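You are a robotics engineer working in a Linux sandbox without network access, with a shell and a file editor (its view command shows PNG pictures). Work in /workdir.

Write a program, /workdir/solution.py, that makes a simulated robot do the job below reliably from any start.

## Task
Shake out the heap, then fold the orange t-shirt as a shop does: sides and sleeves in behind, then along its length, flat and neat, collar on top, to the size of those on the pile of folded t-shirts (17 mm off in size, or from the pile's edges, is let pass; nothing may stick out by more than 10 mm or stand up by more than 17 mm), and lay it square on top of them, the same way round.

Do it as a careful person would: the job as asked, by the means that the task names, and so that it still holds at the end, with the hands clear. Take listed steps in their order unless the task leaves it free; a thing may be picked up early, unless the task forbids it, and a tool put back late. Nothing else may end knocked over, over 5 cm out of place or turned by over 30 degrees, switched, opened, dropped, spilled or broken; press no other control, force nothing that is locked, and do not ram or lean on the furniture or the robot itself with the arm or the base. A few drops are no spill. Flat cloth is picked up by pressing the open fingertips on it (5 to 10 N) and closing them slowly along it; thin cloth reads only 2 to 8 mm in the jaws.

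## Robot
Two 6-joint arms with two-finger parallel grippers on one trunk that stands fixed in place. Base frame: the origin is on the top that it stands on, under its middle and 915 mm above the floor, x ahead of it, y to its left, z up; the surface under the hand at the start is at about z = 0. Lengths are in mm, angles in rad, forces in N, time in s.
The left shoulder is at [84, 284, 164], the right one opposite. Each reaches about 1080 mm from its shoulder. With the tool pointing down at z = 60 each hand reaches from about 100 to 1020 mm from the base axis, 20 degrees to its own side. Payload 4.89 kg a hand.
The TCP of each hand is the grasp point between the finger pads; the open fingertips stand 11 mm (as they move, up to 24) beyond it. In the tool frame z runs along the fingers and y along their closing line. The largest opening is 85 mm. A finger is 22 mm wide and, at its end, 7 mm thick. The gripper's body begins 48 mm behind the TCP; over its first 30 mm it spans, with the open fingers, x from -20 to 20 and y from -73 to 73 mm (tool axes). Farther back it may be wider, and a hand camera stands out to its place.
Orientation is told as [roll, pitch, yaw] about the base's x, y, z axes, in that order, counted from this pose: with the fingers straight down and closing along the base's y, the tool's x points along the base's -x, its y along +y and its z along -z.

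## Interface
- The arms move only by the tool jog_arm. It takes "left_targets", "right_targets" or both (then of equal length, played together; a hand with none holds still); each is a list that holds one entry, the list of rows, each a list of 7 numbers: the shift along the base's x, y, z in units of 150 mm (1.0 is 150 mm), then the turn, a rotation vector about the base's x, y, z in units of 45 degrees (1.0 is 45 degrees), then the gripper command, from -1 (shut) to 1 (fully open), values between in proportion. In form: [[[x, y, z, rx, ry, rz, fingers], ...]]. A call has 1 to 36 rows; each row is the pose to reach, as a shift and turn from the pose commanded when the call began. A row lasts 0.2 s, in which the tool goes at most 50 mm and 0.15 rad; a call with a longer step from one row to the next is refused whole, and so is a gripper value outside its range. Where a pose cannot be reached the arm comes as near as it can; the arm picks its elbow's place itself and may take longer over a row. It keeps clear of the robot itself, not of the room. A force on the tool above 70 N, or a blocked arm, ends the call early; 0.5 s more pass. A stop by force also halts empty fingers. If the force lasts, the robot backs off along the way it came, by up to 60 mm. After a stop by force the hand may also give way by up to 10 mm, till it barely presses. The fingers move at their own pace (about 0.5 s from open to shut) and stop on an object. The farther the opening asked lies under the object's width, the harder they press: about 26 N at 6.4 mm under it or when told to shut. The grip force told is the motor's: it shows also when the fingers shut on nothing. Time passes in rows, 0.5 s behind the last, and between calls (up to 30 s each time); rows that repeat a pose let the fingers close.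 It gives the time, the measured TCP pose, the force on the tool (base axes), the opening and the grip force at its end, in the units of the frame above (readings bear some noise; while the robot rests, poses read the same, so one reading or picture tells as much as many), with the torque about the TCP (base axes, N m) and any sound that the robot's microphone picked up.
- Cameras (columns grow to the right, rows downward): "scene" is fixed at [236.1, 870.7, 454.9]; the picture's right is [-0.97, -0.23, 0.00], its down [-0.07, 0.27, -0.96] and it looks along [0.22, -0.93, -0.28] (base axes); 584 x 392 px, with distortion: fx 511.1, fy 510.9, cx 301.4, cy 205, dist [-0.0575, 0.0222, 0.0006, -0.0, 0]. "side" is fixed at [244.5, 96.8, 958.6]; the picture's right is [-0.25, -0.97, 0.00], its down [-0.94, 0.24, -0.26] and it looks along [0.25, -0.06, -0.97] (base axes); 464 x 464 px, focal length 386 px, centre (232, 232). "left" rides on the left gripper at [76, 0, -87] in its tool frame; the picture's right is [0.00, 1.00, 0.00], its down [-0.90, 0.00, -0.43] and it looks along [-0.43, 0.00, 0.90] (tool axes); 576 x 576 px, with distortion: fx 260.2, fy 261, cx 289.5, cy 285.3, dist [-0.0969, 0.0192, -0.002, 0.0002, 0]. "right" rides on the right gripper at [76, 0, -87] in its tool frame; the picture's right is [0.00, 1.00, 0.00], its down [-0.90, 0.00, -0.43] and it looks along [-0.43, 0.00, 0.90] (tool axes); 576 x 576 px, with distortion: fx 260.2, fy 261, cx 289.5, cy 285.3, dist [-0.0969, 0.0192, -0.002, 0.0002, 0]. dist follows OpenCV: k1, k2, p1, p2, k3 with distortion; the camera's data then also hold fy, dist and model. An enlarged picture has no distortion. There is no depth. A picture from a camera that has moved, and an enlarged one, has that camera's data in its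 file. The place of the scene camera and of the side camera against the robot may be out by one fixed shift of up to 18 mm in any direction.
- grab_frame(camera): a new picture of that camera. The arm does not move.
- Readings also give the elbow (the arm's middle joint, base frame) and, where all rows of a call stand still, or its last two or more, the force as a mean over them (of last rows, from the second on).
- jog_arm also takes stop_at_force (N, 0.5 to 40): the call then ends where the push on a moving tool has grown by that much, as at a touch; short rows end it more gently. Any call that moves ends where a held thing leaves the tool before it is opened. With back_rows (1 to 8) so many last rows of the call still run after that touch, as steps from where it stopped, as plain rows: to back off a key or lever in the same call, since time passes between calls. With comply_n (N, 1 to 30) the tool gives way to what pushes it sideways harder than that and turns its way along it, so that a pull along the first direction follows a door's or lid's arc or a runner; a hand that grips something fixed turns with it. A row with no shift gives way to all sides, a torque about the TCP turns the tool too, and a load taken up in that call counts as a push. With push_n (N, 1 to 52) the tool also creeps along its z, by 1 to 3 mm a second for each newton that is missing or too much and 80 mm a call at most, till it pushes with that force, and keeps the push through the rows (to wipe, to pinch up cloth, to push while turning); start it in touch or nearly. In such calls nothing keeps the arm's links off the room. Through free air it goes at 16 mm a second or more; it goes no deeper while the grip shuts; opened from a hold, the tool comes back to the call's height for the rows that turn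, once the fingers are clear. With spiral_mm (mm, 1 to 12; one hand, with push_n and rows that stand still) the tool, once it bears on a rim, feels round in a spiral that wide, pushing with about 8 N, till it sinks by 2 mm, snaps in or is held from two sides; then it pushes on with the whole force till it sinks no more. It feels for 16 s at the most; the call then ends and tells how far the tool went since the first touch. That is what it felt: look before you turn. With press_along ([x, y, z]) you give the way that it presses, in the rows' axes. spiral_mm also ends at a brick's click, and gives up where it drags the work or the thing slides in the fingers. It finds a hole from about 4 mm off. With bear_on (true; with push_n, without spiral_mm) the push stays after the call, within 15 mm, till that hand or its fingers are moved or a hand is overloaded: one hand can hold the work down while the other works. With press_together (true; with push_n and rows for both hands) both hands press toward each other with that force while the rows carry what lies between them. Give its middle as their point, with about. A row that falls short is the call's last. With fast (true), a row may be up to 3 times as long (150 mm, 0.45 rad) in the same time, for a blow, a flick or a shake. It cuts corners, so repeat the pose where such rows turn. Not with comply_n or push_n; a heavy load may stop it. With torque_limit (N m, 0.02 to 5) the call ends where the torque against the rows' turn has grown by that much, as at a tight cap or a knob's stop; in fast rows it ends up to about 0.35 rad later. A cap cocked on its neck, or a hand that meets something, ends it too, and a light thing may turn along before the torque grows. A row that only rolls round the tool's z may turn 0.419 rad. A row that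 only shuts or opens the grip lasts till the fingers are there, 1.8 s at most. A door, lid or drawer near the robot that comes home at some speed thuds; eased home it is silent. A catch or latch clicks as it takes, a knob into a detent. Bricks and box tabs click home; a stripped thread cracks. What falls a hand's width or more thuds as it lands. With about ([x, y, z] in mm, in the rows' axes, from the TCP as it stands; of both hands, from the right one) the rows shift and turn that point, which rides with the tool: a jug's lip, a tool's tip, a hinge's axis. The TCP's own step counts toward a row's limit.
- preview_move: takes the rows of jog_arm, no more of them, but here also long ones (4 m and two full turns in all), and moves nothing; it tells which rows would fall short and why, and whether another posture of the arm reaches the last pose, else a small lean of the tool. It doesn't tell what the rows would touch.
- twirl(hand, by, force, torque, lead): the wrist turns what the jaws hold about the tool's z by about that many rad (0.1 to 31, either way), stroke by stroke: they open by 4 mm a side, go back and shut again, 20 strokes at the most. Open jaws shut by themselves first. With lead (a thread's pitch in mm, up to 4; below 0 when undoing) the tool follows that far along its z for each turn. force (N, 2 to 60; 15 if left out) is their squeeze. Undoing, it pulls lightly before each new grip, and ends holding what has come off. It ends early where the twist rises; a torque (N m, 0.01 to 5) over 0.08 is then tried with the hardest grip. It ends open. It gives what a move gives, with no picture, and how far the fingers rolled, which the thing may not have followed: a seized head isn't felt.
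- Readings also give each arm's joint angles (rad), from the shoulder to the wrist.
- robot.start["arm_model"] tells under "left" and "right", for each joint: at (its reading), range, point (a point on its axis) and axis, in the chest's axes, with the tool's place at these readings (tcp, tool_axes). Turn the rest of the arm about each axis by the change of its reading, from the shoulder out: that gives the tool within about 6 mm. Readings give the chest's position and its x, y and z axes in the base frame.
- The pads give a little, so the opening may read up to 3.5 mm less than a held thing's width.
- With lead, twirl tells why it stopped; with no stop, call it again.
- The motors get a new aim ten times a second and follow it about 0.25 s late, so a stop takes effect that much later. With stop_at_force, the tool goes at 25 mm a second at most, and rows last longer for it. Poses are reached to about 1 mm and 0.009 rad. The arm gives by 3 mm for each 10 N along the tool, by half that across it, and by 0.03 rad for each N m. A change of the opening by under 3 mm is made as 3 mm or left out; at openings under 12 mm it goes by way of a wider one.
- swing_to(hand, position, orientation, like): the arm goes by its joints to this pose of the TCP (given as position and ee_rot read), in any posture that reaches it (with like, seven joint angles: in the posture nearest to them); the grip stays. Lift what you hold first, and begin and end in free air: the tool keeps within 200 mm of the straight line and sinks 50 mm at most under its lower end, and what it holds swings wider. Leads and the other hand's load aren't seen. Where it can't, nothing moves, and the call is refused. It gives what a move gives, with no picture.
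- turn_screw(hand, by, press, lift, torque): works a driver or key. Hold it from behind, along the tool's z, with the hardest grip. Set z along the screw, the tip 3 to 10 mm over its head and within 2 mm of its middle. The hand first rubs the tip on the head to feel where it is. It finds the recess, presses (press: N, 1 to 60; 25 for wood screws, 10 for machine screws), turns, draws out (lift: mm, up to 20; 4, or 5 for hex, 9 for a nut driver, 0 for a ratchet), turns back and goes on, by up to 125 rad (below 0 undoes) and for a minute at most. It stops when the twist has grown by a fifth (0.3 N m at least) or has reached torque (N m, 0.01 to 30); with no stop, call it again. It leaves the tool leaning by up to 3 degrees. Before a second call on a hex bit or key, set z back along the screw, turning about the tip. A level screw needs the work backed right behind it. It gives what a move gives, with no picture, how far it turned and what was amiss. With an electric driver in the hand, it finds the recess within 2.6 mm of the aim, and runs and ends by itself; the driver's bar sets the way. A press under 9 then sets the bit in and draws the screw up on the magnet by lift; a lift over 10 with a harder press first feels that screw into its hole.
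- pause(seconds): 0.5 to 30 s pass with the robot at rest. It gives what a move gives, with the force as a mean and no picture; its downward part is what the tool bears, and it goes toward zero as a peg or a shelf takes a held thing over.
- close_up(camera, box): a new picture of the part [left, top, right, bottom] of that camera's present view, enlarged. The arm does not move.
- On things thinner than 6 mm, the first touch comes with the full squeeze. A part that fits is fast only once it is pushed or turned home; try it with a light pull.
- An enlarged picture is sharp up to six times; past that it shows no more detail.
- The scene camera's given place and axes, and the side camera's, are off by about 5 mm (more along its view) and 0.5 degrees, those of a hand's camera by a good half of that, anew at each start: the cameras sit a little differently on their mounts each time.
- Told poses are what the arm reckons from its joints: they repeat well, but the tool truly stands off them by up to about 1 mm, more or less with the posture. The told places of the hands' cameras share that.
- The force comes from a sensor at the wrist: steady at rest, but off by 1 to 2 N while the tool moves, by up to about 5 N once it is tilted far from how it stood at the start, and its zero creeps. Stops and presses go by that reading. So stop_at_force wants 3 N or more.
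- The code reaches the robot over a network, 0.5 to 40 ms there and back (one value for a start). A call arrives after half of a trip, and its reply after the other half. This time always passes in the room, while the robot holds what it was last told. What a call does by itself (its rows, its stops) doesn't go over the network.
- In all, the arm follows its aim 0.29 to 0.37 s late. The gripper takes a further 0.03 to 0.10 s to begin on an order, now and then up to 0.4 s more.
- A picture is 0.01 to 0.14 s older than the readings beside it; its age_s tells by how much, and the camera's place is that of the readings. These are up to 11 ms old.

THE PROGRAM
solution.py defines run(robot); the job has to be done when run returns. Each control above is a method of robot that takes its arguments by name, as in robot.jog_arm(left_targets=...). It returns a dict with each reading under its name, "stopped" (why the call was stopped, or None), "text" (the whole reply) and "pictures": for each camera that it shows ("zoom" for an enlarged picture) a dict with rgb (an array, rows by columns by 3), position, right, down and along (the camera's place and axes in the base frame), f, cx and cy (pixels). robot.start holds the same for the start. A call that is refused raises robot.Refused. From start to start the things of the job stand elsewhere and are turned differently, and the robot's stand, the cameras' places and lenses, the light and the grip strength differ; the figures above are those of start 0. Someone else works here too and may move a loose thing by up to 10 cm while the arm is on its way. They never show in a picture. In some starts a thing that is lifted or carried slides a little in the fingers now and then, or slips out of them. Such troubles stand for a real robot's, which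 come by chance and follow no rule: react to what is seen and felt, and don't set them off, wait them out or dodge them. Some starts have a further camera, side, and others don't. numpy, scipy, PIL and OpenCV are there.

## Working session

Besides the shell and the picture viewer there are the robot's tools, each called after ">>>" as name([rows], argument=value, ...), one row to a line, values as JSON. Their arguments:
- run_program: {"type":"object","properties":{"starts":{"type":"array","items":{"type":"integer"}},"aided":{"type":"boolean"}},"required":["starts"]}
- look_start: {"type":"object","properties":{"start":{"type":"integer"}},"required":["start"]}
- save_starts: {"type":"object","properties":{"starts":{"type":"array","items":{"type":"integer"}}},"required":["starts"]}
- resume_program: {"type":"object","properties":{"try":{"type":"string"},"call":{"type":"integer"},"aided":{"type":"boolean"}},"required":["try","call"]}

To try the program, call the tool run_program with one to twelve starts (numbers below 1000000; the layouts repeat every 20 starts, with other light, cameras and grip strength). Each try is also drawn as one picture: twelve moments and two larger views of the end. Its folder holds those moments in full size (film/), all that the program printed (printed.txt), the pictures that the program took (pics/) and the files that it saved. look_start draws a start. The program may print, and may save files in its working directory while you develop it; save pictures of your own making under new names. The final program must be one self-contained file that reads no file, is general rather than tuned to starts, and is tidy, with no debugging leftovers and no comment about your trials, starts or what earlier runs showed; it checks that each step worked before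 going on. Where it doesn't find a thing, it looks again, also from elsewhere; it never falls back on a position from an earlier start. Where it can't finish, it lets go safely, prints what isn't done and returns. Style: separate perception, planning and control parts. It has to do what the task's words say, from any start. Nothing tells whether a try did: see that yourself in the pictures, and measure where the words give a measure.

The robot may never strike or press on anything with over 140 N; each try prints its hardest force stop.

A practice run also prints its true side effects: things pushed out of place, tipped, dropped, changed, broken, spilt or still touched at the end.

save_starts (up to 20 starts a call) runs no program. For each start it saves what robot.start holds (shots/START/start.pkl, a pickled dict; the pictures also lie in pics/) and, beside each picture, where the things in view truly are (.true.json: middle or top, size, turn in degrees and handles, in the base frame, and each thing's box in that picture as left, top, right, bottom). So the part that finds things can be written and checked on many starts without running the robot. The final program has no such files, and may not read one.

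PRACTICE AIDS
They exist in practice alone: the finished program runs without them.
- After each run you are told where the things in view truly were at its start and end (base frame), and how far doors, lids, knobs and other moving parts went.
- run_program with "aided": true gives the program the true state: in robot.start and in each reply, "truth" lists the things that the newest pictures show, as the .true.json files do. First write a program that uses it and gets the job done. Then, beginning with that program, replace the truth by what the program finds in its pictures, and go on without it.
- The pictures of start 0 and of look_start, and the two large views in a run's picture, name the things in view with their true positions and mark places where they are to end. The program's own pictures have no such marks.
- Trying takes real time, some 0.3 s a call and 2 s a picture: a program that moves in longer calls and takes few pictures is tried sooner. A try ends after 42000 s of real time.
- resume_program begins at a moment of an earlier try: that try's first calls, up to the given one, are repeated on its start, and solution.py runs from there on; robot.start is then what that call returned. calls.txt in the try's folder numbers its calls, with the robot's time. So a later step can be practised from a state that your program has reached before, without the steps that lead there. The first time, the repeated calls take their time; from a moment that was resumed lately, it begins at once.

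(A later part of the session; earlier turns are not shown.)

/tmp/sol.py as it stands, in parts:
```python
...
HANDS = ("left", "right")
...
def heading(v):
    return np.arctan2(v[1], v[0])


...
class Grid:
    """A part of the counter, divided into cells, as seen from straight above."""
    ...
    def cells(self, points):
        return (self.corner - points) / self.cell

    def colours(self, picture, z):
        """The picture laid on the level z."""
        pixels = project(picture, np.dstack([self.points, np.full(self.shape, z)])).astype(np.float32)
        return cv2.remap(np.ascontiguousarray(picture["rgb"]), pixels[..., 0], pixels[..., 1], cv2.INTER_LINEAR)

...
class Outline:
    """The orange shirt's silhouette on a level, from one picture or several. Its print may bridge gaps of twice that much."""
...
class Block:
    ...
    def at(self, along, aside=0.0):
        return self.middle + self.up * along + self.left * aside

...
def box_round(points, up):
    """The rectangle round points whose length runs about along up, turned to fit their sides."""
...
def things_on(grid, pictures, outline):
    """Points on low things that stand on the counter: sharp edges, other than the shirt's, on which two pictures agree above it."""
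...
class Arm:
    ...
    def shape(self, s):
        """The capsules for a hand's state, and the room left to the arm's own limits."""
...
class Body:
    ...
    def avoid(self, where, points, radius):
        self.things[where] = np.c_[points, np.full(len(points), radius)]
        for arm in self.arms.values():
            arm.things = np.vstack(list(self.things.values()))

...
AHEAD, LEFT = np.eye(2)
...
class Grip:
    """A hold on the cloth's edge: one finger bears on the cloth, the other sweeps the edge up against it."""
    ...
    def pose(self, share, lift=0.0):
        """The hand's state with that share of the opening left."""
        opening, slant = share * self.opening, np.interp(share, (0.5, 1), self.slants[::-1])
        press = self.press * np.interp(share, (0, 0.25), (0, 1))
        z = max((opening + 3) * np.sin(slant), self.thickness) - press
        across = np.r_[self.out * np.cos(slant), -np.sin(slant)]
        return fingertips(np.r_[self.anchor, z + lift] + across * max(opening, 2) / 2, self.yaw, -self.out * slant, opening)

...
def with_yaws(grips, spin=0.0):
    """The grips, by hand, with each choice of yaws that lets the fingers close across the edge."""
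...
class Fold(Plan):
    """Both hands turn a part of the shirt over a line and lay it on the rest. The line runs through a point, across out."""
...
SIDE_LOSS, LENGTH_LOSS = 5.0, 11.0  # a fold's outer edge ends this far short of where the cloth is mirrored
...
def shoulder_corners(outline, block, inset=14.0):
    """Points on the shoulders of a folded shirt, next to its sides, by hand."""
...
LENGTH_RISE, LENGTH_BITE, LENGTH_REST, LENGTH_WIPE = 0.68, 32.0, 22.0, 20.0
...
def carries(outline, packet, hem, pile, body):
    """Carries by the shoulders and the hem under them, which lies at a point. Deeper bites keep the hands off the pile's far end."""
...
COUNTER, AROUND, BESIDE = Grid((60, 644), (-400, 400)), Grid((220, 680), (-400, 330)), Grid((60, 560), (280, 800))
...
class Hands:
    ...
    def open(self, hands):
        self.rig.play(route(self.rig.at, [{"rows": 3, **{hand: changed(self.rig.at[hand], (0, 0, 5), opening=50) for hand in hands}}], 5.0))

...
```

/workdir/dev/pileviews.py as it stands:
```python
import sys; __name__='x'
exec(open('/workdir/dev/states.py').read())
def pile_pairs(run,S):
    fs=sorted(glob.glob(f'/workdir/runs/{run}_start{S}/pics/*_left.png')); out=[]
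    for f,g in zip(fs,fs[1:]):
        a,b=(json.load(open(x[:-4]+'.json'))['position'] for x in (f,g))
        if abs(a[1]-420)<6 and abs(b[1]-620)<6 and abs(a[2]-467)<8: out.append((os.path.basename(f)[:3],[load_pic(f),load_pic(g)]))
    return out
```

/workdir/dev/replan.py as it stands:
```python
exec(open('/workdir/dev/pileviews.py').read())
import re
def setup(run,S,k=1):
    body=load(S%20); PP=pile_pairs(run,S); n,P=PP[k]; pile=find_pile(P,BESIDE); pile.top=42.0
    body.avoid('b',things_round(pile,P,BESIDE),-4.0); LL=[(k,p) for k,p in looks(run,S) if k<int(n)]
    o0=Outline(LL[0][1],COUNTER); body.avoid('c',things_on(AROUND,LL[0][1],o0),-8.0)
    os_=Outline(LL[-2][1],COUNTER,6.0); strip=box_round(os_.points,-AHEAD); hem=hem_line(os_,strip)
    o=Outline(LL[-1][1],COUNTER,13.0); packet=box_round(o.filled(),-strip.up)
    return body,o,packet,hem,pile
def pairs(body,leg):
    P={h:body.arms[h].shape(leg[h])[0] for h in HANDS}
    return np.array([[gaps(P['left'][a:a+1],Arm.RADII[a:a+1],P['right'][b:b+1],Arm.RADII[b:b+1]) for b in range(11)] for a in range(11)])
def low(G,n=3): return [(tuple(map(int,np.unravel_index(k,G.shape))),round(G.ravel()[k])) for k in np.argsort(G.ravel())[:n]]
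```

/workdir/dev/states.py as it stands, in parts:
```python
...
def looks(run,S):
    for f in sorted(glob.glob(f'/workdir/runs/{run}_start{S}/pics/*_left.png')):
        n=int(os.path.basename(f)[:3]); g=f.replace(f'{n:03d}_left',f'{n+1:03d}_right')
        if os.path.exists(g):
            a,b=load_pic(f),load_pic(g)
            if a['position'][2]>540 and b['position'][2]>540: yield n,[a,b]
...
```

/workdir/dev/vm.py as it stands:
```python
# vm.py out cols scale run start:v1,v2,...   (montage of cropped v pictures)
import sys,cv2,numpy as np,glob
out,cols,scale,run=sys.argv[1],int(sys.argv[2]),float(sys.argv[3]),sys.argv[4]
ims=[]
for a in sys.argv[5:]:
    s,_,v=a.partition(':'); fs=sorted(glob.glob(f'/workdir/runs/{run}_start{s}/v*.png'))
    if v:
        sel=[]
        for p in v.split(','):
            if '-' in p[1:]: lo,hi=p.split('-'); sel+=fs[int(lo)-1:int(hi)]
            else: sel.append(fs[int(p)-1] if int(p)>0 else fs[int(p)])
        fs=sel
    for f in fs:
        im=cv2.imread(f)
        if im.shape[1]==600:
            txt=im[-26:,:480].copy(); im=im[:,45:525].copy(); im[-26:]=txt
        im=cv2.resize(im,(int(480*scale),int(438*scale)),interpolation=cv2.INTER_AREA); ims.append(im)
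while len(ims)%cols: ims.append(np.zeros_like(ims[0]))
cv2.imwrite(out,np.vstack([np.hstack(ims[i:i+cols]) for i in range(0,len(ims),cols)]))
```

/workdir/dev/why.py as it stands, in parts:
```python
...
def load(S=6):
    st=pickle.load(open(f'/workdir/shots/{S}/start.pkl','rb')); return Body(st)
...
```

```bash
cd /workdir; for s in 42 81 45 88 40 43 47 57 99 26; do echo "== $s"; grep -E '^pile|piles|leans|laid|relief|pat ' runs/025_start$s/log.txt | cut -c1-200 | head -14; done
```

```text
== 42
pile [268. 515.] -18.9 189 229 36.0 [([273.0, 518.0, 31.0], -19.0, 0), ([272.0, 514.0, 10.0], -21.0, 0)]
pile [268. 515.] -18.7 189 229 36.0 [([273.0, 519.0, 31.0], -19.0, 0), ([272.0, 514.0, 10.0], -21.0, 0)]
    leans [[-22, 7, -31, 16], [-36, 18, -49, 16], [-16, 5, -25, 15], [-15, -25, -16, 5]] hang 171 open [47, 49] (0.14, 0.22)
  v14 s42 v14 laid 195 x 219 r3 d16 o[0,-15,-1,10] 1
    piles [([273.0, 518.0, 31.0], -21.0, 0), ([271.0, 515.0, 10.0], -22.0, 0)]
[laid] t=287.8 real=5423 L [379, 620, 379] F[-1.0, -0.5, 0.2] w85.2 R [386, -144, 470] F[0.1, 0.4, -0.2] w84.8
    relief 3 rise 16.5
    pat [214.9, 568.1, 69.6, 0.0, -0.2, -0.0, 35.0] 303.6
    pat [198.2, 463.5, 66.0, 0.0, -0.6, -0.0, 35.0] 311.1
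    pat [267.6, 589.0, 70.0, 0.0, -0.0, -0.0, 35.0] 318.9
    pat [224.7, 607.7, 70.0, 0.0, -0.0, -0.0, 35.0] 326.0
    pat [217.6, 447.8, 68.2, 0.0, -0.4, -0.0, 35.0] 333.6
    relief 4 rise 10.5
    pat [201.3, 495.2, 68.2, 0.0, -0.4, -0.0, 35.0] 349.1
== 81
pile [304. 582.] 23.7 188 233 40.0 [([306.0, 584.0, 31.0], 23.0, 0), ([302.0, 539.0, 10.0], 3.0, 0)]
pile [305. 582.] 23.3 188 232 40.0 [([306.0, 584.0, 31.0], 23.0, 0), ([301.0, 539.0, 10.0], 3.0, 0)]
    leans [[-26, -11, -6, 29], [-39, -11, -27, 19], [-16, -7, -11, 26], [-5, -2, 8, 53]] hang 142 open [85, 85] (0.14, 0.22)
  v15 s81 v15 laid 185 x 216 r6 d8 o[-16,-5,9,-1] 4
    piles [([302.0, 584.0, 31.0], 24.0, 0), ([298.0, 539.0, 10.0], 4.0, 0)]
[laid] t=289.0 real=5671 L [380, 620, 379] F[-0.1, -1.2, -0.3] w85.1 R [384, -145, 469] F[0.0, 0.5, -0.3] w85.1
pile [291. 581.] 23.7 188 232 40.0 [([293.0, 582.0, 31.0], 23.0, 0), ([288.0, 537.0, 10.0], 3.0, 0)]
    leans [[-21, -9, -6, 29], [-39, -11, -35, 22], [-16, -7, -12, 26], [-23, 9, 13, 56]] hang 161 open [73, 68] (0.14, 0.22)
  v28 s81 v28 laid 184 x 225 r6 d11 o[-5,-5,0,-3] -2
    piles [([293.0, 582.0, 31.0], 23.0, 0), ([288.0, 537.0, 10.0], 3.0, 0)]
[laid] t=543.9 real=10215 L [380, 619, 379] F[-0.6, -0.3, -0.2] w85.1 R [384, -145, 470] F[-0.4, 0.5, -1.0] w84.8
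    relief 5 rise 9.0
    pat [233.3, 589.4, 70.3, 0.0, -0.0, -0.0, 35.0] 559.5
    pat [249.1, 518.5, 69.9, 0.0, -0.2, -0.0, 35.0] 566.9
== 45
pile [303. 498.] -8.7 190 231 32.0 [([300.0, 500.0, 31.0], -10.0, 0), ([300.0, 489.0, 10.0], -11.0, 0)]
pile [303. 498.] -9.4 189 228 36.0 [([300.0, 500.0, 31.0], -10.0, 0), ([300.0, 489.0, 10.0], -11.0, 0)]
    leans [[-28, 5, -21, 15], [-45, 7, -39, 12], [-17, 3, -16, 8], [3, -18, -10, 8]] hang 160 open [73, 67] (0.14, 0.22)
  v12 s45 v12 laid 191 x 223 r5 d23 o[-3,-5,10,-1] 2
    piles [([300.0, 500.0, 31.0], -10.0, 0), ([300.0, 489.0, 10.0], -12.0, 0)]
[laid] t=227.6 real=4699 L [380, 619, 380] F[0.0, 0.3, 0.3] w84.8 R [385, -144, 470] F[0.0, -0.1, -0.4] w84.8
    relief 3 rise 13.5
    pat [229.0, 548.1, 69.5, 0.0, -0.0, -0.0, 35.0] 243.4
    pat [288.1, 514.4, 69.5, 0.0, -0.0, -0.0, 35.0] 249.7
    pat [228.8, 515.5, 69.1, 0.0, -0.2, -0.0, 35.0] 257.3
    pat [369.7, 534.5, 69.5, 0.0, -0.0, -0.0, 35.0] 264.5
    pat [228.3, 469.0, 67.7, 0.0, -0.4, -0.0, 35.0] 272.1
    relief 4 rise 10.5
    pat [232.3, 552.7, 69.5, 0.0, -0.0, -0.0, 35.0] 286.6
== 88
pile [363. 617.] -4.7 184 233 24.0 [([360.0, 621.0, 26.0], -4.0, 7), ([266.0, 514.0, 10.0], -5.0, 0)]
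pile [366. 619.] -5.6 184 236 24.0 [([361.0, 621.0, 26.0], -4.0, 7), ([266.0, 514.0, 10.0], -5.0, 0)]
    leans [[-29, 3, -13, 42], [-40, 4, -25, 37], [-23, 2, -8, 35], [0, 0, 10, 45]] hang 149 open [77, 77] (0.14, 0.22)
  v8 s88 v8 laid 274 x 260 r50 d79 o[-9,52,84,0] 8
    piles [([354.0, 626.0, 26.0], -3.0, 7), ([262.0, 518.0, 10.0], -4.0, 0)]
[laid] t=150.2 real=3210 L [379, 620, 379] F[-0.3, 0.1, 0.1] w85.3 R [384, -145, 470] F[0.4, 0.6, -0.1] w85.3
pile [353. 637.] 4.7 185 234 24.0 [([348.0, 638.0, 26.0], 6.0, 7), ([268.0, 527.0, 10.0], 0.0, 0)]
pile [353. 637.] 4.3 184 235 24.0 [([348.0, 638.0, 26.0], 6.0, 7), ([268.0, 527.0, 10.0], 0.0, 0)]
== 40
pile [302. 512.] 6.1 188 227 28.0 [([299.0, 514.0, 31.0], 5.0, 0), ([303.0, 513.0, 10.0], 4.0, 0)]
pile [302. 514.] 4.8 188 229 28.0 [([299.0, 514.0, 31.0], 5.0, 0), ([303.0, 513.0, 10.0], 3.0, 0)]
    leans [[-29, -2, -13, 16], [-52, 1, -41, 14], [-17, -1, -12, 10], [0, 0, -7, 11]] hang 160 open [66, 67] (0.14, 0.22)
  v8 s40 v8 laid 183 x 220 r2 d5 o[-9,-2,-5,2] 0
    piles [([298.0, 515.0, 31.0], 3.0, 0), ([303.0, 512.0, 10.0], 1.0, 0)]
[laid] t=139.4 real=3200 L [379, 620, 379] F[-0.5, -0.8, 0.4] w84.7 R [385, -145, 469] F[-0.8, 0.3, -0.1] w84.7
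    relief 3 rise 13.5
    pat [229.5, 532.9, 67.3, 0.0, -0.2, -0.0, 35.0] 155.4
    pat [229.7, 485.2, 65.9, 0.0, -0.4, -0.0, 35.0] 163.0
    pat [277.3, 582.5, 67.7, 0.0, -0.0, -0.0, 35.0] 170.9
    pat [219.8, 507.8, 65.9, 0.0, -0.4, -0.0, 35.0] 178.7
    relief 4 rise 9.0
    pat [222.1, 538.8, 67.3, 0.0, -0.2, -0.0, 35.0] 191.8
    relief 5 rise 9.0
== 43
pile [286. 515.] 6.1 187 227 36.0 [([285.0, 518.0, 31.0], 6.0, 0), ([289.0, 517.0, 10.0], 4.0, 0)]
pile [286. 515.] 6.2 188 230 32.0 [([285.0, 518.0, 31.0], 6.0, 0), ([289.0, 517.0, 10.0], 4.0, 0)]
    leans [[-28, -3, -20, 21], [-52, 0, -42, 13], [-23, -2, -13, 10], [0, 0, -7, 11]] hang 167 open [53, 59] (0.14, 0.22)
  v12 s43 v12 laid 183 x 220 r4 d11 o[-5,-7,-4,3] 0
    piles [([287.0, 519.0, 31.0], 5.0, 0), ([292.0, 517.0, 10.0], 3.0, 0)]
[laid] t=236.4 real=4627 L [381, 620, 379] F[0.1, 0.0, -0.4] w85.0 R [384, -145, 470] F[-0.6, -0.2, 0.0] w85.0
    relief 3 rise 10.5
    pat [303.2, 503.2, 70.2, 0.0, -0.0, -0.0, 35.0] 251.7
    pat [260.7, 528.4, 70.2, 0.0, -0.0, -0.0, 35.0] 258.3
    pat [306.7, 445.0, 70.2, 0.0, -0.0, -0.0, 35.0] 264.9
    pat [308.8, 554.0, 70.2, 0.0, -0.0, -0.0, 35.0] 272.4
    pat [210.9, 526.7, 69.8, 0.0, -0.2, -0.0, 35.0] 281.2
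    relief 4 rise 12.0
    pat [228.1, 453.3, 68.4, 0.0, -0.4, -0.0, 35.0] 297.2
== 47
pile [305. 507.] 5.2 188 230 32.0 [([305.0, 506.0, 31.0], 4.0, 0), ([309.0, 504.0, 10.0], 3.0, 0)]
pile [305. 507.] 4.3 188 230 32.0 [([305.0, 506.0, 31.0], 4.0, 0), ([309.0, 504.0, 10.0], 3.0, 0)]
    leans [[-29, -2, -13, 16], [-46, 2, -41, 14], [-17, -1, -18, 10], [0, 0, -7, 11]] hang 159 open [58, 71] (0.14, 0.22)
  v13 s47 v13 laid 188 x 231 r2 d13 o[-5,5,-2,8] 3
    piles [([303.0, 505.0, 31.0], 4.0, 0), ([308.0, 503.0, 10.0], 3.0, 0)]
[laid] t=245.1 real=4754 L [381, 620, 380] F[-0.4, -0.3, -0.2] w85.1 R [385, -146, 471] F[-0.3, 0.3, 0.0] w85.1
    relief 3 rise 15.0
    pat [214.6, 569.1, 69.8, 0.0, -0.0, -0.0, 35.0] 259.7
    pat [269.3, 578.3, 69.8, 0.0, -0.0, -0.0, 35.0] 266.5
    pat [225.3, 523.6, 69.4, 0.0, -0.2, -0.0, 35.0] 275.8
    pat [237.9, 469.2, 69.4, 0.0, -0.2, -0.0, 35.0] 282.6
    pat [286.1, 477.0, 69.8, 0.0, -0.0, -0.0, 35.0] 289.8
    relief 4 rise 12.0
    pat [300.5, 582.0, 69.8, 0.0, -0.0, -0.0, 35.0] 303.5
== 57
pile [285. 528.] 11.3 188 231 36.0 [([284.0, 527.0, 31.0], 11.0, 0), ([288.0, 528.0, 10.0], 10.0, 0)]
pile [286. 529.] 11.8 188 232 36.0 [([284.0, 527.0, 31.0], 11.0, 0), ([288.0, 528.0, 10.0], 10.0, 0)]
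    leans [[-22, -5, -16, 20], [-53, 1, -44, 14], [-22, -5, -15, 14], [0, 0, -9, 16]] hang 163 open [66, 68] (0.14, 0.22)
pile [286. 528.] 11.8 188 232 36.0 [([284.0, 527.0, 31.0], 11.0, 0), ([288.0, 528.0, 10.0], 10.0, 0)]
    leans [[-22, -5, -16, 20], [-53, 1, -44, 14], [-22, -5, -15, 14], [0, 0, -9, 16]] hang 164 open [65, 64] (0.14, 0.22)
  v20 s57 v20 laid 175 x 221 r2 d8 o[-9,-4,-7,-2] 1
    piles [([284.0, 527.0, 31.0], 11.0, 0), ([288.0, 528.0, 10.0], 10.0, 0)]
[laid] t=349.7 real=6865 L [379, 620, 380] F[0.6, 0.1, 0.2] w84.8 R [384, -145, 469] F[-0.1, -0.1, -0.3] w84.8
    relief 3 rise 10.5
    pat [201.9, 568.3, 70.1, 0.0, -0.2, -0.0, 35.0] 363.5
    pat [269.1, 571.4, 70.5, 0.0, -0.0, -0.0, 35.0] 370.9
    pat [229.2, 463.8, 68.7, 0.0, -0.4, -0.0, 35.0] 378.6
    pat [247.8, 539.9, 70.5, 0.0, -0.0, -0.0, 35.0] 386.1
    pat [243.0, 593.1, 70.5, 0.0, -0.0, -0.0, 35.0] 393.0
== 99
pile [291. 525.] -24.5 189 230 32.0 [([294.0, 524.0, 31.0], -25.0, 0), ([292.0, 524.0, 10.0], -27.0, 0)]
pile [291. 525.] -24.8 188 228 36.0 [([294.0, 524.0, 31.0], -25.0, 0), ([292.0, 524.0, 10.0], -27.0, 0)]
    leans [[-21, 10, -24, 17], [-36, 17, -47, 22], [-16, 7, -24, 17], [-15, -18, -24, 17]] hang 150 open [76, 71] (0.14, 0.22)
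  v21 s99 v21 laid 188 x 223 r5 d15 o[-9,2,-2,5] 2
    piles [([294.0, 524.0, 31.0], -25.0, 0), ([292.0, 524.0, 10.0], -27.0, 0)]
[laid] t=384.5 real=7508 L [381, 622, 379] F[0.3, 0.5, 0.2] w84.8 R [386, -145, 470] F[0.3, -0.1, 0.3] w85.1
    relief 3 rise 13.5
    pat [222.2, 585.0, 70.5, 0.0, -0.0, -0.0, 35.0] 397.9
    pat [202.8, 523.8, 68.7, 0.0, -0.4, -0.0, 35.0] 406.3
    pat [281.6, 598.2, 70.5, 0.0, -0.0, -0.0, 35.0] 414.2
    pat [216.5, 476.2, 68.7, 0.0, -0.4, -0.0, 35.0] 423.6
    pat [304.7, 492.3, 70.5, 0.0, -0.0, -0.0, 35.0] 430.8
    relief 4 rise 10.5
    pat [226.2, 588.9, 70.5, 0.0, -0.0, -0.0, 35.0] 443.9
== 26
pile [267. 502.] 1.2 187 227 28.0 [([270.0, 503.0, 31.0], 1.0, 0), ([272.0, 498.0, 10.0], -1.0, 0)]
pile [269. 503.] 0.3 186 225 32.0 [([270.0, 503.0, 31.0], 1.0, 0), ([272.0, 498.0, 10.0], -1.0, 0)]
pile [268. 503.] 0.3 187 227 28.0 [([270.0, 503.0, 31.0], 1.0, 0), ([272.0, 498.0, 10.0], -1.0, 0)]
pile [268. 503.] 1.5 188 229 28.0 [([270.0, 503.0, 31.0], 1.0, 0), ([272.0, 498.0, 10.0], -1.0, 0)]
    leans [[-29, -1, -29, 16], [-63, 16, -52, 10], [-17, 0, -23, 11], [-6, 0, -12, 11]] hang 166 open [60, 55] (0.14, 0.22)
  v37 s26 v37 laid 182 x 218 r4 d9 o[-6,-5,-5,4] -0
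    piles [([270.0, 503.0, 31.0], 1.0, 0), ([272.0, 498.0, 10.0], -1.0, 0)]
[laid] t=694.4 real=11364 L [379, 621, 380] F[-1.4, -0.4, 0.0] w85.2 R [384, -146, 470] F[0.2, 0.1, 0.7] w85.2
    relief 3 rise 16.5
    pat [201.8, 463.6, 66.5, 0.0, -0.6, -0.0, 35.0] 708.7
    self.press_flat(self.see_laid(pile, 3.0), pile)
```

```bash
cd /workdir; grep -n -B8 -A6 'no room' runs/025_start57/log.txt | cut -c1-260; grep -n -B8 -A3 'no plan' runs/025_start52/log.txt | cut -c1-260 | head -60; grep -n -B6 -A6 'held thing' runs/025_start99/log.txt | cut -c1-260
```

```text
37-    truth [[569, 62, 16], [562, 12, 15], [220, 13, 24], [243, 93, 23]] neck [146.0, 43.0, 2.0] open 0.52 top 37.0 hull [[569, 122, 13], [165, 147, 10], [146, -37, 5], [564, -47, 10]]
38-[pinched] t=99.3 real=1978 L [185, 135, 27] F[-1.1, -0.1, 4.1] w6.4 R [170, -26, 28] F[-1.9, 1.2, 5.6] w6.8
39-[hold] t=103.5 real=2119 L [558, 122, 46] F[-0.1, -0.7, 0.3] w5.6 R [561, -39, 45] F[-0.4, -0.2, 1.2] w4.0
40-  v7 s57 v7 packet 186 x 228 r2 d11
41-    truth [[561, 62, 13], [555, 16, 11], [477, -13, 9], [484, 109, 10]] neck [591.0, 33.0, 2.0] open 0.28 top 35.0 hull [[585, -48, 21], [579, 135, 23], [379, 134, 19], [378, -46, 13]]
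42-pile [286. 529.] 11.8 188 232 36.0 [([284.0, 527.0, 31.0], 11.0, 0), ([288.0, 528.0, 10.0], 10.0, 0)]
43-    leans [[-22, -5, -16, 20], [-53, 1, -44, 14], [-22, -5, -15, 14], [0, 0, -9, 16]] hang 163 open [66, 68] (0.14, 0.22)
44-    room 15 {'left': -90, 'right': 90}
45:SETBACK the arms have no room for a move
46-    room 22 {'right': -31}
47-  v8 s57 v8  Dangle
48-    truth [[561, 62, 13], [555, 16, 11], [477, -13, 9], [484, 109, 10]] neck [591.0, 33.0, 2.0] open 0.28 top 35.0 hull [[585, -48, 21], [579, 135, 23], [379, 134, 19], [378, -46, 13]]
49-    !! 94 jog_arm 127.2 stopped in row 4 (right hand): the force on the tool changed by as much as was asked; the commanded pose now lies on the row's line, as far along as t
50-    lifts {'right': np.float64(4.066494828401552)}
51-[pinched] t=129.9 real=2401 L [380, 430, 429] F[0.1, -0.1, 0.1] w84.8 R [568, 117, 30] F[1.3, 1.3, 6.7] w3.2
52-[hold] t=158.8 real=2988 L [543, 72, 34] F[-0.5, -0.4, 0.1] w2.9 R [239, 56, 35] F[0.0, 0.5, 2.2] w2.9
53-    sides [88, 86, 85, 83, 82, 84] [157, 160, 160, 163, 200, 187]
54-    room 45 {'left': -2, 'right': -2}
55-  v9 s52 v9  side -1 91 Fold
56-    truth [[561, 65, 19], [558, -114, 8], [213, -112, 1], [223, 83, 19]] neck [139.0, 58.0, 3.0] open 0.73 top 37.0 hull [[558, -114, 8], [566, 129, 7], [145, 136, 4], [193, -144, 10]]
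57-[pinched] t=169.1 real=3163 L [541, -95, 27] F[-1.0, -1.2, 3.7] w2.5 R [238, -133, 27] F[0.3, -2.0, 7.3] w2.2
58-[hold] t=171.8 real=3246 L [542, 7, 34] F[-0.3, 0.1, 0.3] w2.5 R [239, 47, 35] F[0.9, -0.3, 1.4] w2.2
59-    widths [168, 170, 172, 174, 175, 182]
60:    no plan
61-SETBACK the arms cannot reach the shirt
62:    no plan
63-    room 53 {'right': 45}
64-  v10 s52 v10 m366 b80 f0 Dangle
65-    truth [[562, 52, 19], [551, 17, 16], [214, 31, 21], [224, 115, 15]] neck [142.0, 84.0, 3.0] open 0.5 top 42.0 hull [[572, 115, 6], [153, 162, 5], [138, -5, 3], [553, -50, 2]]
--
225-[hold] t=646.5 real=11040 L [544, 70, 34] F[-0.2, -0.3, -0.1] w2.5 R [238, 49, 35] F[0.3, -1.0, 2.3] w2.9
226-    sides [87, 88, 88, 86, 84, 88] [157, 159, 161, 163, 200, 187]
227-    room 45 {'left': -2, 'right': -2}
228-  v34 s52 v34  side -1 89 Fold
229-    truth [[552, 60, 14], [559, -108, 12], [228, -134, 1], [212, 78, 18]] neck [139.0, 57.0, 2.0] open 0.72 top 32.0 hull [[559, -108, 12], [565, 129, 2], [145, 136, 4], [197, -146, 15]]
230-[pinched] t=656.9 real=11171 L [542, -96, 27] F[-0.2, -1.4, 3.1] w2.5 R [239, -133, 28] F[-0.1, -2.7, 10.3] w4.0
231-[hold] t=659.8 real=11247 L [542, 8, 34] F[0.0, -0.9, 0.1] w2.5 R [239, 49, 35] F[0.7, -1.0, 4.3] w4.0
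232-    widths [167, 171, 171, 173, 175, 181]
233:    no plan
234-SETBACK the arms cannot reach the shirt
235:    no plan
236-    room 42 {'right': 50}
237-  v35 s52 v35 m348 b78 f0 Dangle
238-    truth [[555, 52, 14], [560, 20, 18], [233, 42, 21], [219, 96, 15]] neck [143.0, 69.0, 2.0] open 0.5 top 45.0 hull [[570, 120, 2], [152, 148, 3], [142, -21, 6], [560, -45, 6]]
45-    room 27 {'left': -90, 'right': 90}
46-  v8 s99 v8 strip 176 x 442 r2 Fold
47-    truth [[572, 68, 16], [553, 21, 6], [245, 47, 24], [239, 3, 13]] neck [149.0, 42.0, 3.0] open 0.52 top 40.0 hull [[578, -33, 2], [581, 133, 5], [159, 129, 6], [156, -27, 6]]
48-    !! 93 jog_arm 137.7 stopped in row 4 (left hand): the force on the tool changed by as much as was asked; the commanded pose now lies on the row's line, as far along as th
49-    lifts {'left': np.float64(0.3780104112475584), 'right': 0.0}
50-[pinched] t=141.2 real=2763 L [181, 124, 28] F[-1.8, 0.7, 5.1] w5.1 R [176, -21, 28] F[-0.5, 0.4, 4.5] w5.8
51:    !! 97 jog_arm 142.2 stopped in row 3 (left hand): the held thing left the tool; the commanded pose is now the measured one
52:SETBACK stopped in row 3 (left hand): the held thing left the tool; the commanded pose is now the measured one
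53-    no plan
54-    room 37 {'right': 52}
55-  v9 s99 v9 m456 b146 f0 Dangle
56-    truth [[567, 70, 16], [549, 21, 6], [245, 41, 26], [238, -5, 13]] neck [146.0, 30.0, 2.0] open 0.51 top 41.0 hull [[576, -32, 3], [575, 134, 5], [161, 122, 13], [142, -26, 2]]
57-[pinched] t=154.5 real=3013 L [380, 430, 430] F[-0.8, 0.3, 0.9] w85.1 R [547, -13, 28] F[1.1, -0.8, 5.8] w2.6
58-[hold] t=160.1 real=3141 L [380, 430, 430] F[0.0, 0.6, 0.9] w85.1 R [330, -300, 60] F[0.4, 0.5, 1.0] w2.6
```

```bash
cd /workdir; grep -n -A22 'v7 s88' runs/025_start88/log.txt | cut -c1-240; python3 dev/vm.py /tmp/m.png 4 0.7 025 88:7-9 52:9-10 57:7-8 99:8-9
```

```text
44:  v7 s88 v7 packet 180 x 219 r2 d7
45-    truth [[554, 58, 9], [551, 17, 11], [488, 14, 15], [517, -11, 18]] neck [589.0, 33.0, 2.0] open 0.27 top 40.0 hull [[587, -43, 9], [584, 122, 10], [377, 122, 13], [379, -54, 12]]
46-pile [366. 619.] -5.6 184 236 24.0 [([361.0, 621.0, 26.0], -4.0, 7), ([266.0, 514.0, 10.0], -5.0, 0)]
47-    leans [[-29, 3, -13, 42], [-40, 4, -25, 37], [-23, 2, -8, 35], [0, 0, 10, 45]] hang 149 open [77, 77] (0.14, 0.22)
48-    room 16 {'left': -89, 'right': 91}
49-[pinched] t=130.2 real=2371 L [526, 108, 32] F[0.2, -1.6, 5.7] w8.6 R [529, -41, 32] F[0.9, 0.9, 4.8] w8.3
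50-[hold] t=132.3 real=2472 L [418, 107, 164] F[0.3, -0.3, -0.2] w8.3 R [420, -43, 164] F[0.6, 1.1, -0.7] w8.3
51-    clear 1
52-    truth [[425, 62, 158], [427, 16, 150], [416, 13, 91], [415, -11, 130]] neck [434.0, 34.0, 145.0] open 0.11 top 180.0 hull [[425, -52, 126], [425, 120, 130], [360, 123, 8], [363, -53, 9]]
53-    clear 2
54-    truth [[425, 62, 158], [428, 16, 150], [416, 13, 91], [415, -11, 131]] neck [434.0, 34.0, 145.0] open 0.11 top 180.0 hull [[425, -52, 126], [425, 120, 130], [360, 123, 8], [363, -53, 9]]
55-[hold] t=139.1 real=2792 L [324, 699, 225] F[-0.6, -2.4, 1.3] w7.9 R [294, 540, 228] F[0.6, 2.4, -0.6] w8.3
56-[hold] t=144.3 real=3071 L [418, 689, 71] F[-1.1, -4.6, 2.2] w7.9 R [399, 526, 69] F[-0.1, 2.3, 2.6] w7.9
57-  v8 s88 v8 laid 274 x 260 r50 d79 o[-9,52,84,0] 8
58-    truth [[446, 640, 37], [430, 594, 43], [368, 600, 49], [399, 573, 55]] neck [456.0, 620.0, 32.0] open 0.27 top 78.0 hull [[476, 696, 27], [271, 712, 62], [254, 543, 69], [465, 540, 48]]
59-    piles [([354.0, 626.0, 26.0], -3.0, 7), ([262.0, 518.0, 10.0], -4.0, 0)]
60-[laid] t=150.2 real=3210 L [379, 620, 379] F[-0.3, 0.1, 0.1] w85.3 R [384, -145, 470] F[0.4, 0.6, -0.1] w85.3
61-SETBACK the width is off by 90 mm
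62-SETBACK the shirt is not in view
63-    room 17 {'left': -90}
64-  v9 s88 v9  Dangle
65-    truth [[446, 640, 37], [430, 594, 43], [368, 600, 49], [399, 573, 55]] neck [456.0, 620.0, 32.0] open 0.27 top 78.0 hull [[476, 696, 27], [271, 712, 62], [254, 543, 69], [465, 540, 48]]
66-    !! 113 jog_arm 162.6 stopped in row 16 (left hand): the force on the tool changed by as much as was asked; the commanded pose now lies on the row's line, as far along as t
```

View /tmp/m.png

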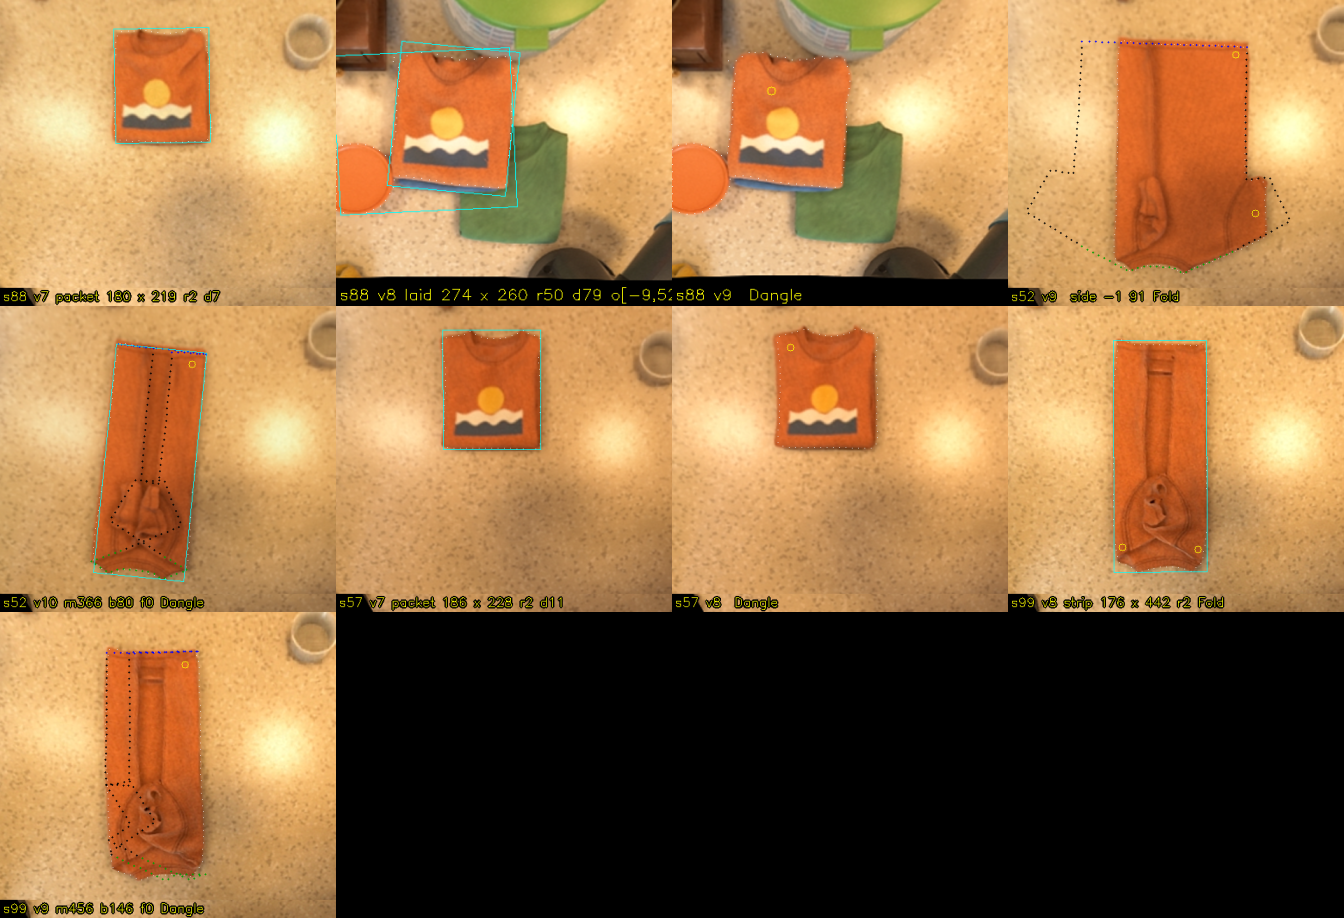

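```bash
cd /workdir; cat > /tmp/r3.py <<'E'
exec(open('/workdir/dev/replan.py').read())
S=52; body=load(S%20); LL=list(looks('025',S)); o0=Outline(LL[0][1],COUNTER); body.avoid('c',things_on(AROUND,LL[0][1],o0),-8.0)
for n,P in LL:
    o=Outline(P,COUNTER,6.0)
    if not 60000<o.area<80000: continue
    strip=box_round(o.points,-AHEAD)
    if abs(strip.width-180)>15 or strip.length<420: continue
    print(n,strip.middle.round(),np.degrees(heading(strip.up)).round())
    for inset in (14,24,34):
      for slants in ((0.08,0.12),(0.03,0.05),(0.0,0.0)):
        through = strip.at(strip.length / 2 - 223 - LENGTH_LOSS)
        grips = {hand: Grip(corner, strip.up, LENGTH_BITE, 14.0, slants, 3.0) for hand, corner in shoulder_corners(o, strip,inset).items()}
        print('  ',inset,slants,max(why(body,Fold(ch, through, strip.up, LENGTH_REST, LENGTH_RISE, 20.0)) for ch in with_yaws(grips)))
body,o,packet,hem,pile=setup('025',57,1)
T=body.things['on the counter']; print(T[np.argsort(np.linalg.norm(T[:,:2]-[600,122],axis=1))[:6]])
for g in carries(o,packet,hem,pile,body):
    p=next(iter(g))
    for lift in (46,30,16,8,0):
        print(lift,[round(body.arms[h].shape(p.grips[h].pose(1.0,lift))[1]) for h in HANDS],end=' | ')
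    print([[round(body.arms[h].shape(p.grips[h].pose(sh))[1]) for h in HANDS] for sh in (0.75,.5,.25,0)])
E
python3 /tmp/r3.py
```

```text
137 [346.  55.] 174.0
   14 (0.08, 0.12) (3, 'left things row 15/18 [594. 105.  46.] yaw 84')
   14 (0.03, 0.05) (5, 'left things row 15/18 [593. 105.  47.] yaw 84')
   14 (0.0, 0.0) (6, 'left things row 15/18 [592. 106.  47.] yaw 84')
   24 (0.08, 0.12) (8, 'left things row 15/18 [601.  94.  46.] yaw -96')
   24 (0.03, 0.05) (9, 'left things row 15/18 [600.  95.  47.] yaw -96')
   24 (0.0, 0.0) (11, 'left things row 15/18 [599.  95.  47.] yaw -96')
   34 (0.08, 0.12) (7, 'left ahead row 15/18 [605.  84.  46.] yaw -96')
   34 (0.03, 0.05) (12, 'left ahead row 15/18 [604.  84.  47.] yaw -96')
   34 (0.0, 0.0) (16, 'left ahead row 16/18 [602.  84.  58.] yaw -96')
140 [347.  55.] 174.0
   14 (0.08, 0.12) (3, 'left things row 15/18 [595. 105.  46.] yaw 84')
   14 (0.03, 0.05) (4, 'left things row 15/18 [594. 105.  47.] yaw 84')
   14 (0.0, 0.0) (6, 'left things row 15/18 [592. 105.  47.] yaw 84')
   24 (0.08, 0.12) (8, 'left things row 15/18 [601.  94.  46.] yaw -96')
   24 (0.03, 0.05) (10, 'left things row 15/18 [600.  95.  47.] yaw -96')
   24 (0.0, 0.0) (11, 'left things row 15/18 [598.  95.  47.] yaw -96')
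   34 (0.08, 0.12) (7, 'left ahead row 15/18 [605.  84.  46.] yaw -96')
   34 (0.03, 0.05) (12, 'left ahead row 15/18 [603.  84.  47.] yaw -96')
   34 (0.0, 0.0) (16, 'left ahead row 16/18 [602.  84.  58.] yaw -96')
468 [348.  50.] 176.0
   14 (0.08, 0.12) (2, 'left things row 15/18 [595. 111.  46.] yaw 86')
   14 (0.03, 0.05) (3, 'left things row 15/18 [593. 111.  47.] yaw 86')
   14 (0.0, 0.0) (4, 'left things row 15/18 [592. 111.  47.] yaw 86')
   24 (0.08, 0.12) (5, 'left things row 15/18 [600. 100.  46.] yaw -94')
   24 (0.03, 0.05) (6, 'left things row 15/18 [598. 101.  47.] yaw -94')
   24 (0.0, 0.0) (6, 'left things row 15/18 [597. 101.  47.] yaw -94')
   34 (0.08, 0.12) (8, 'left ahead row 15/18 [604.  90.  46.] yaw -94')
   34 (0.03, 0.05) (10, 'left things row 15/18 [603.  90.  47.] yaw -94')
   34 (0.0, 0.0) (11, 'left things row 15/18 [602.  90.  47.] yaw -94')
471 [349.  50.] 176.0
   14 (0.08, 0.12) (2, 'left things row 15/18 [594. 111.  46.] yaw 86')
   14 (0.03, 0.05) (3, 'left things row 15/18 [592. 111.  47.] yaw 86')
   14 (0.0, 0.0) (4, 'left things row 15/18 [591. 111.  47.] yaw 86')
   24 (0.08, 0.12) (5, 'left things row 15/18 [599. 101.  46.] yaw -94')
   24 (0.03, 0.05) (5, 'left things row 15/18 [598. 101.  47.] yaw -94')
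   24 (0.0, 0.0) (6, 'left things row 15/18 [597. 101.  47.] yaw -94')
   34 (0.08, 0.12) (7, 'left ahead row 15/18 [605.  90.  46.] yaw -94')
   34 (0.03, 0.05) (10, 'left things row 15/18 [603.  90.  47.] yaw -94')
   34 (0.0, 0.0) (11, 'left things row 15/18 [602.  90.  47.] yaw -94')Traceback (most recent call last):
  File "/tmp/r3.py", line 15, in <module>
    T=body.things['on the counter']; print(T[np.argsort(np.linalg.norm(T[:,:2]-[600,122],axis=1))[:6]])
      ~~~~~~~~~~~^^^^^^^^^^^^^^^^^^
KeyError: 'on the counter'
```

```bash
cd /workdir; cat > /tmp/r4.py <<'E'
exec(open('/workdir/dev/replan.py').read())
import json
ims=[]
for run,S in (('025',52),('025',57),('025',40),('025',45)):
    LL=[next(looks(run,S))]; o0=Outline(LL[0][1],COUNTER); T=things_on(AROUND,LL[0][1],o0)
    g=Grid((450,760),(-330,330),1.0); im=g.colours(LL[0][1][0],25)[:,:,::-1].copy()
    for p in T: cv2.circle(im,tuple(np.rint(g.cells(p[:2])[::-1]).astype(int).tolist()),1,(255,0,0),-1)
    tr=json.load(open(f'/workdir/shots/{S%20}/pics/000_scene.true.json')); tr=tr['things'] if isinstance(tr,dict) else tr
    print(S,[(t['name'],t.get('centre'),t.get('size')) for t in tr if 'walnut' in t['name'] and t['centre'][0]<690])
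    cv2.line(im,(0,160),(660,160),(0,255,0),1); ims.append(im)
cv2.imwrite('/tmp/m.png',np.vstack([np.hstack(ims[:2]),np.hstack(ims[2:])]))
E
python3 /tmp/r4.py
```

```text
52 [('walnut', [676.0, 219.0, 14.0], [38.0, 32.0, 31.0]), ('walnut', [656.0, 121.0, 14.0], [38.0, 32.0, 31.0])]
57 [('walnut', [686.0, 275.0, 14.0], [38.0, 32.0, 31.0]), ('walnut', [687.0, 206.0, 14.0], [38.0, 32.0, 31.0]), ('walnut', [662.0, 132.0, 14.0], [38.0, 32.0, 31.0])]
40 [('walnut', [680.0, 289.0, 14.0], [38.0, 32.0, 31.0]), ('walnut', [674.0, 141.0, 14.0], [38.0, 32.0, 31.0])]
45 [('walnut', [662.0, 122.0, 14.0], [38.0, 32.0, 31.0]), ('walnut', [687.0, 206.0, 14.0], [38.0, 32.0, 31.0])]
```

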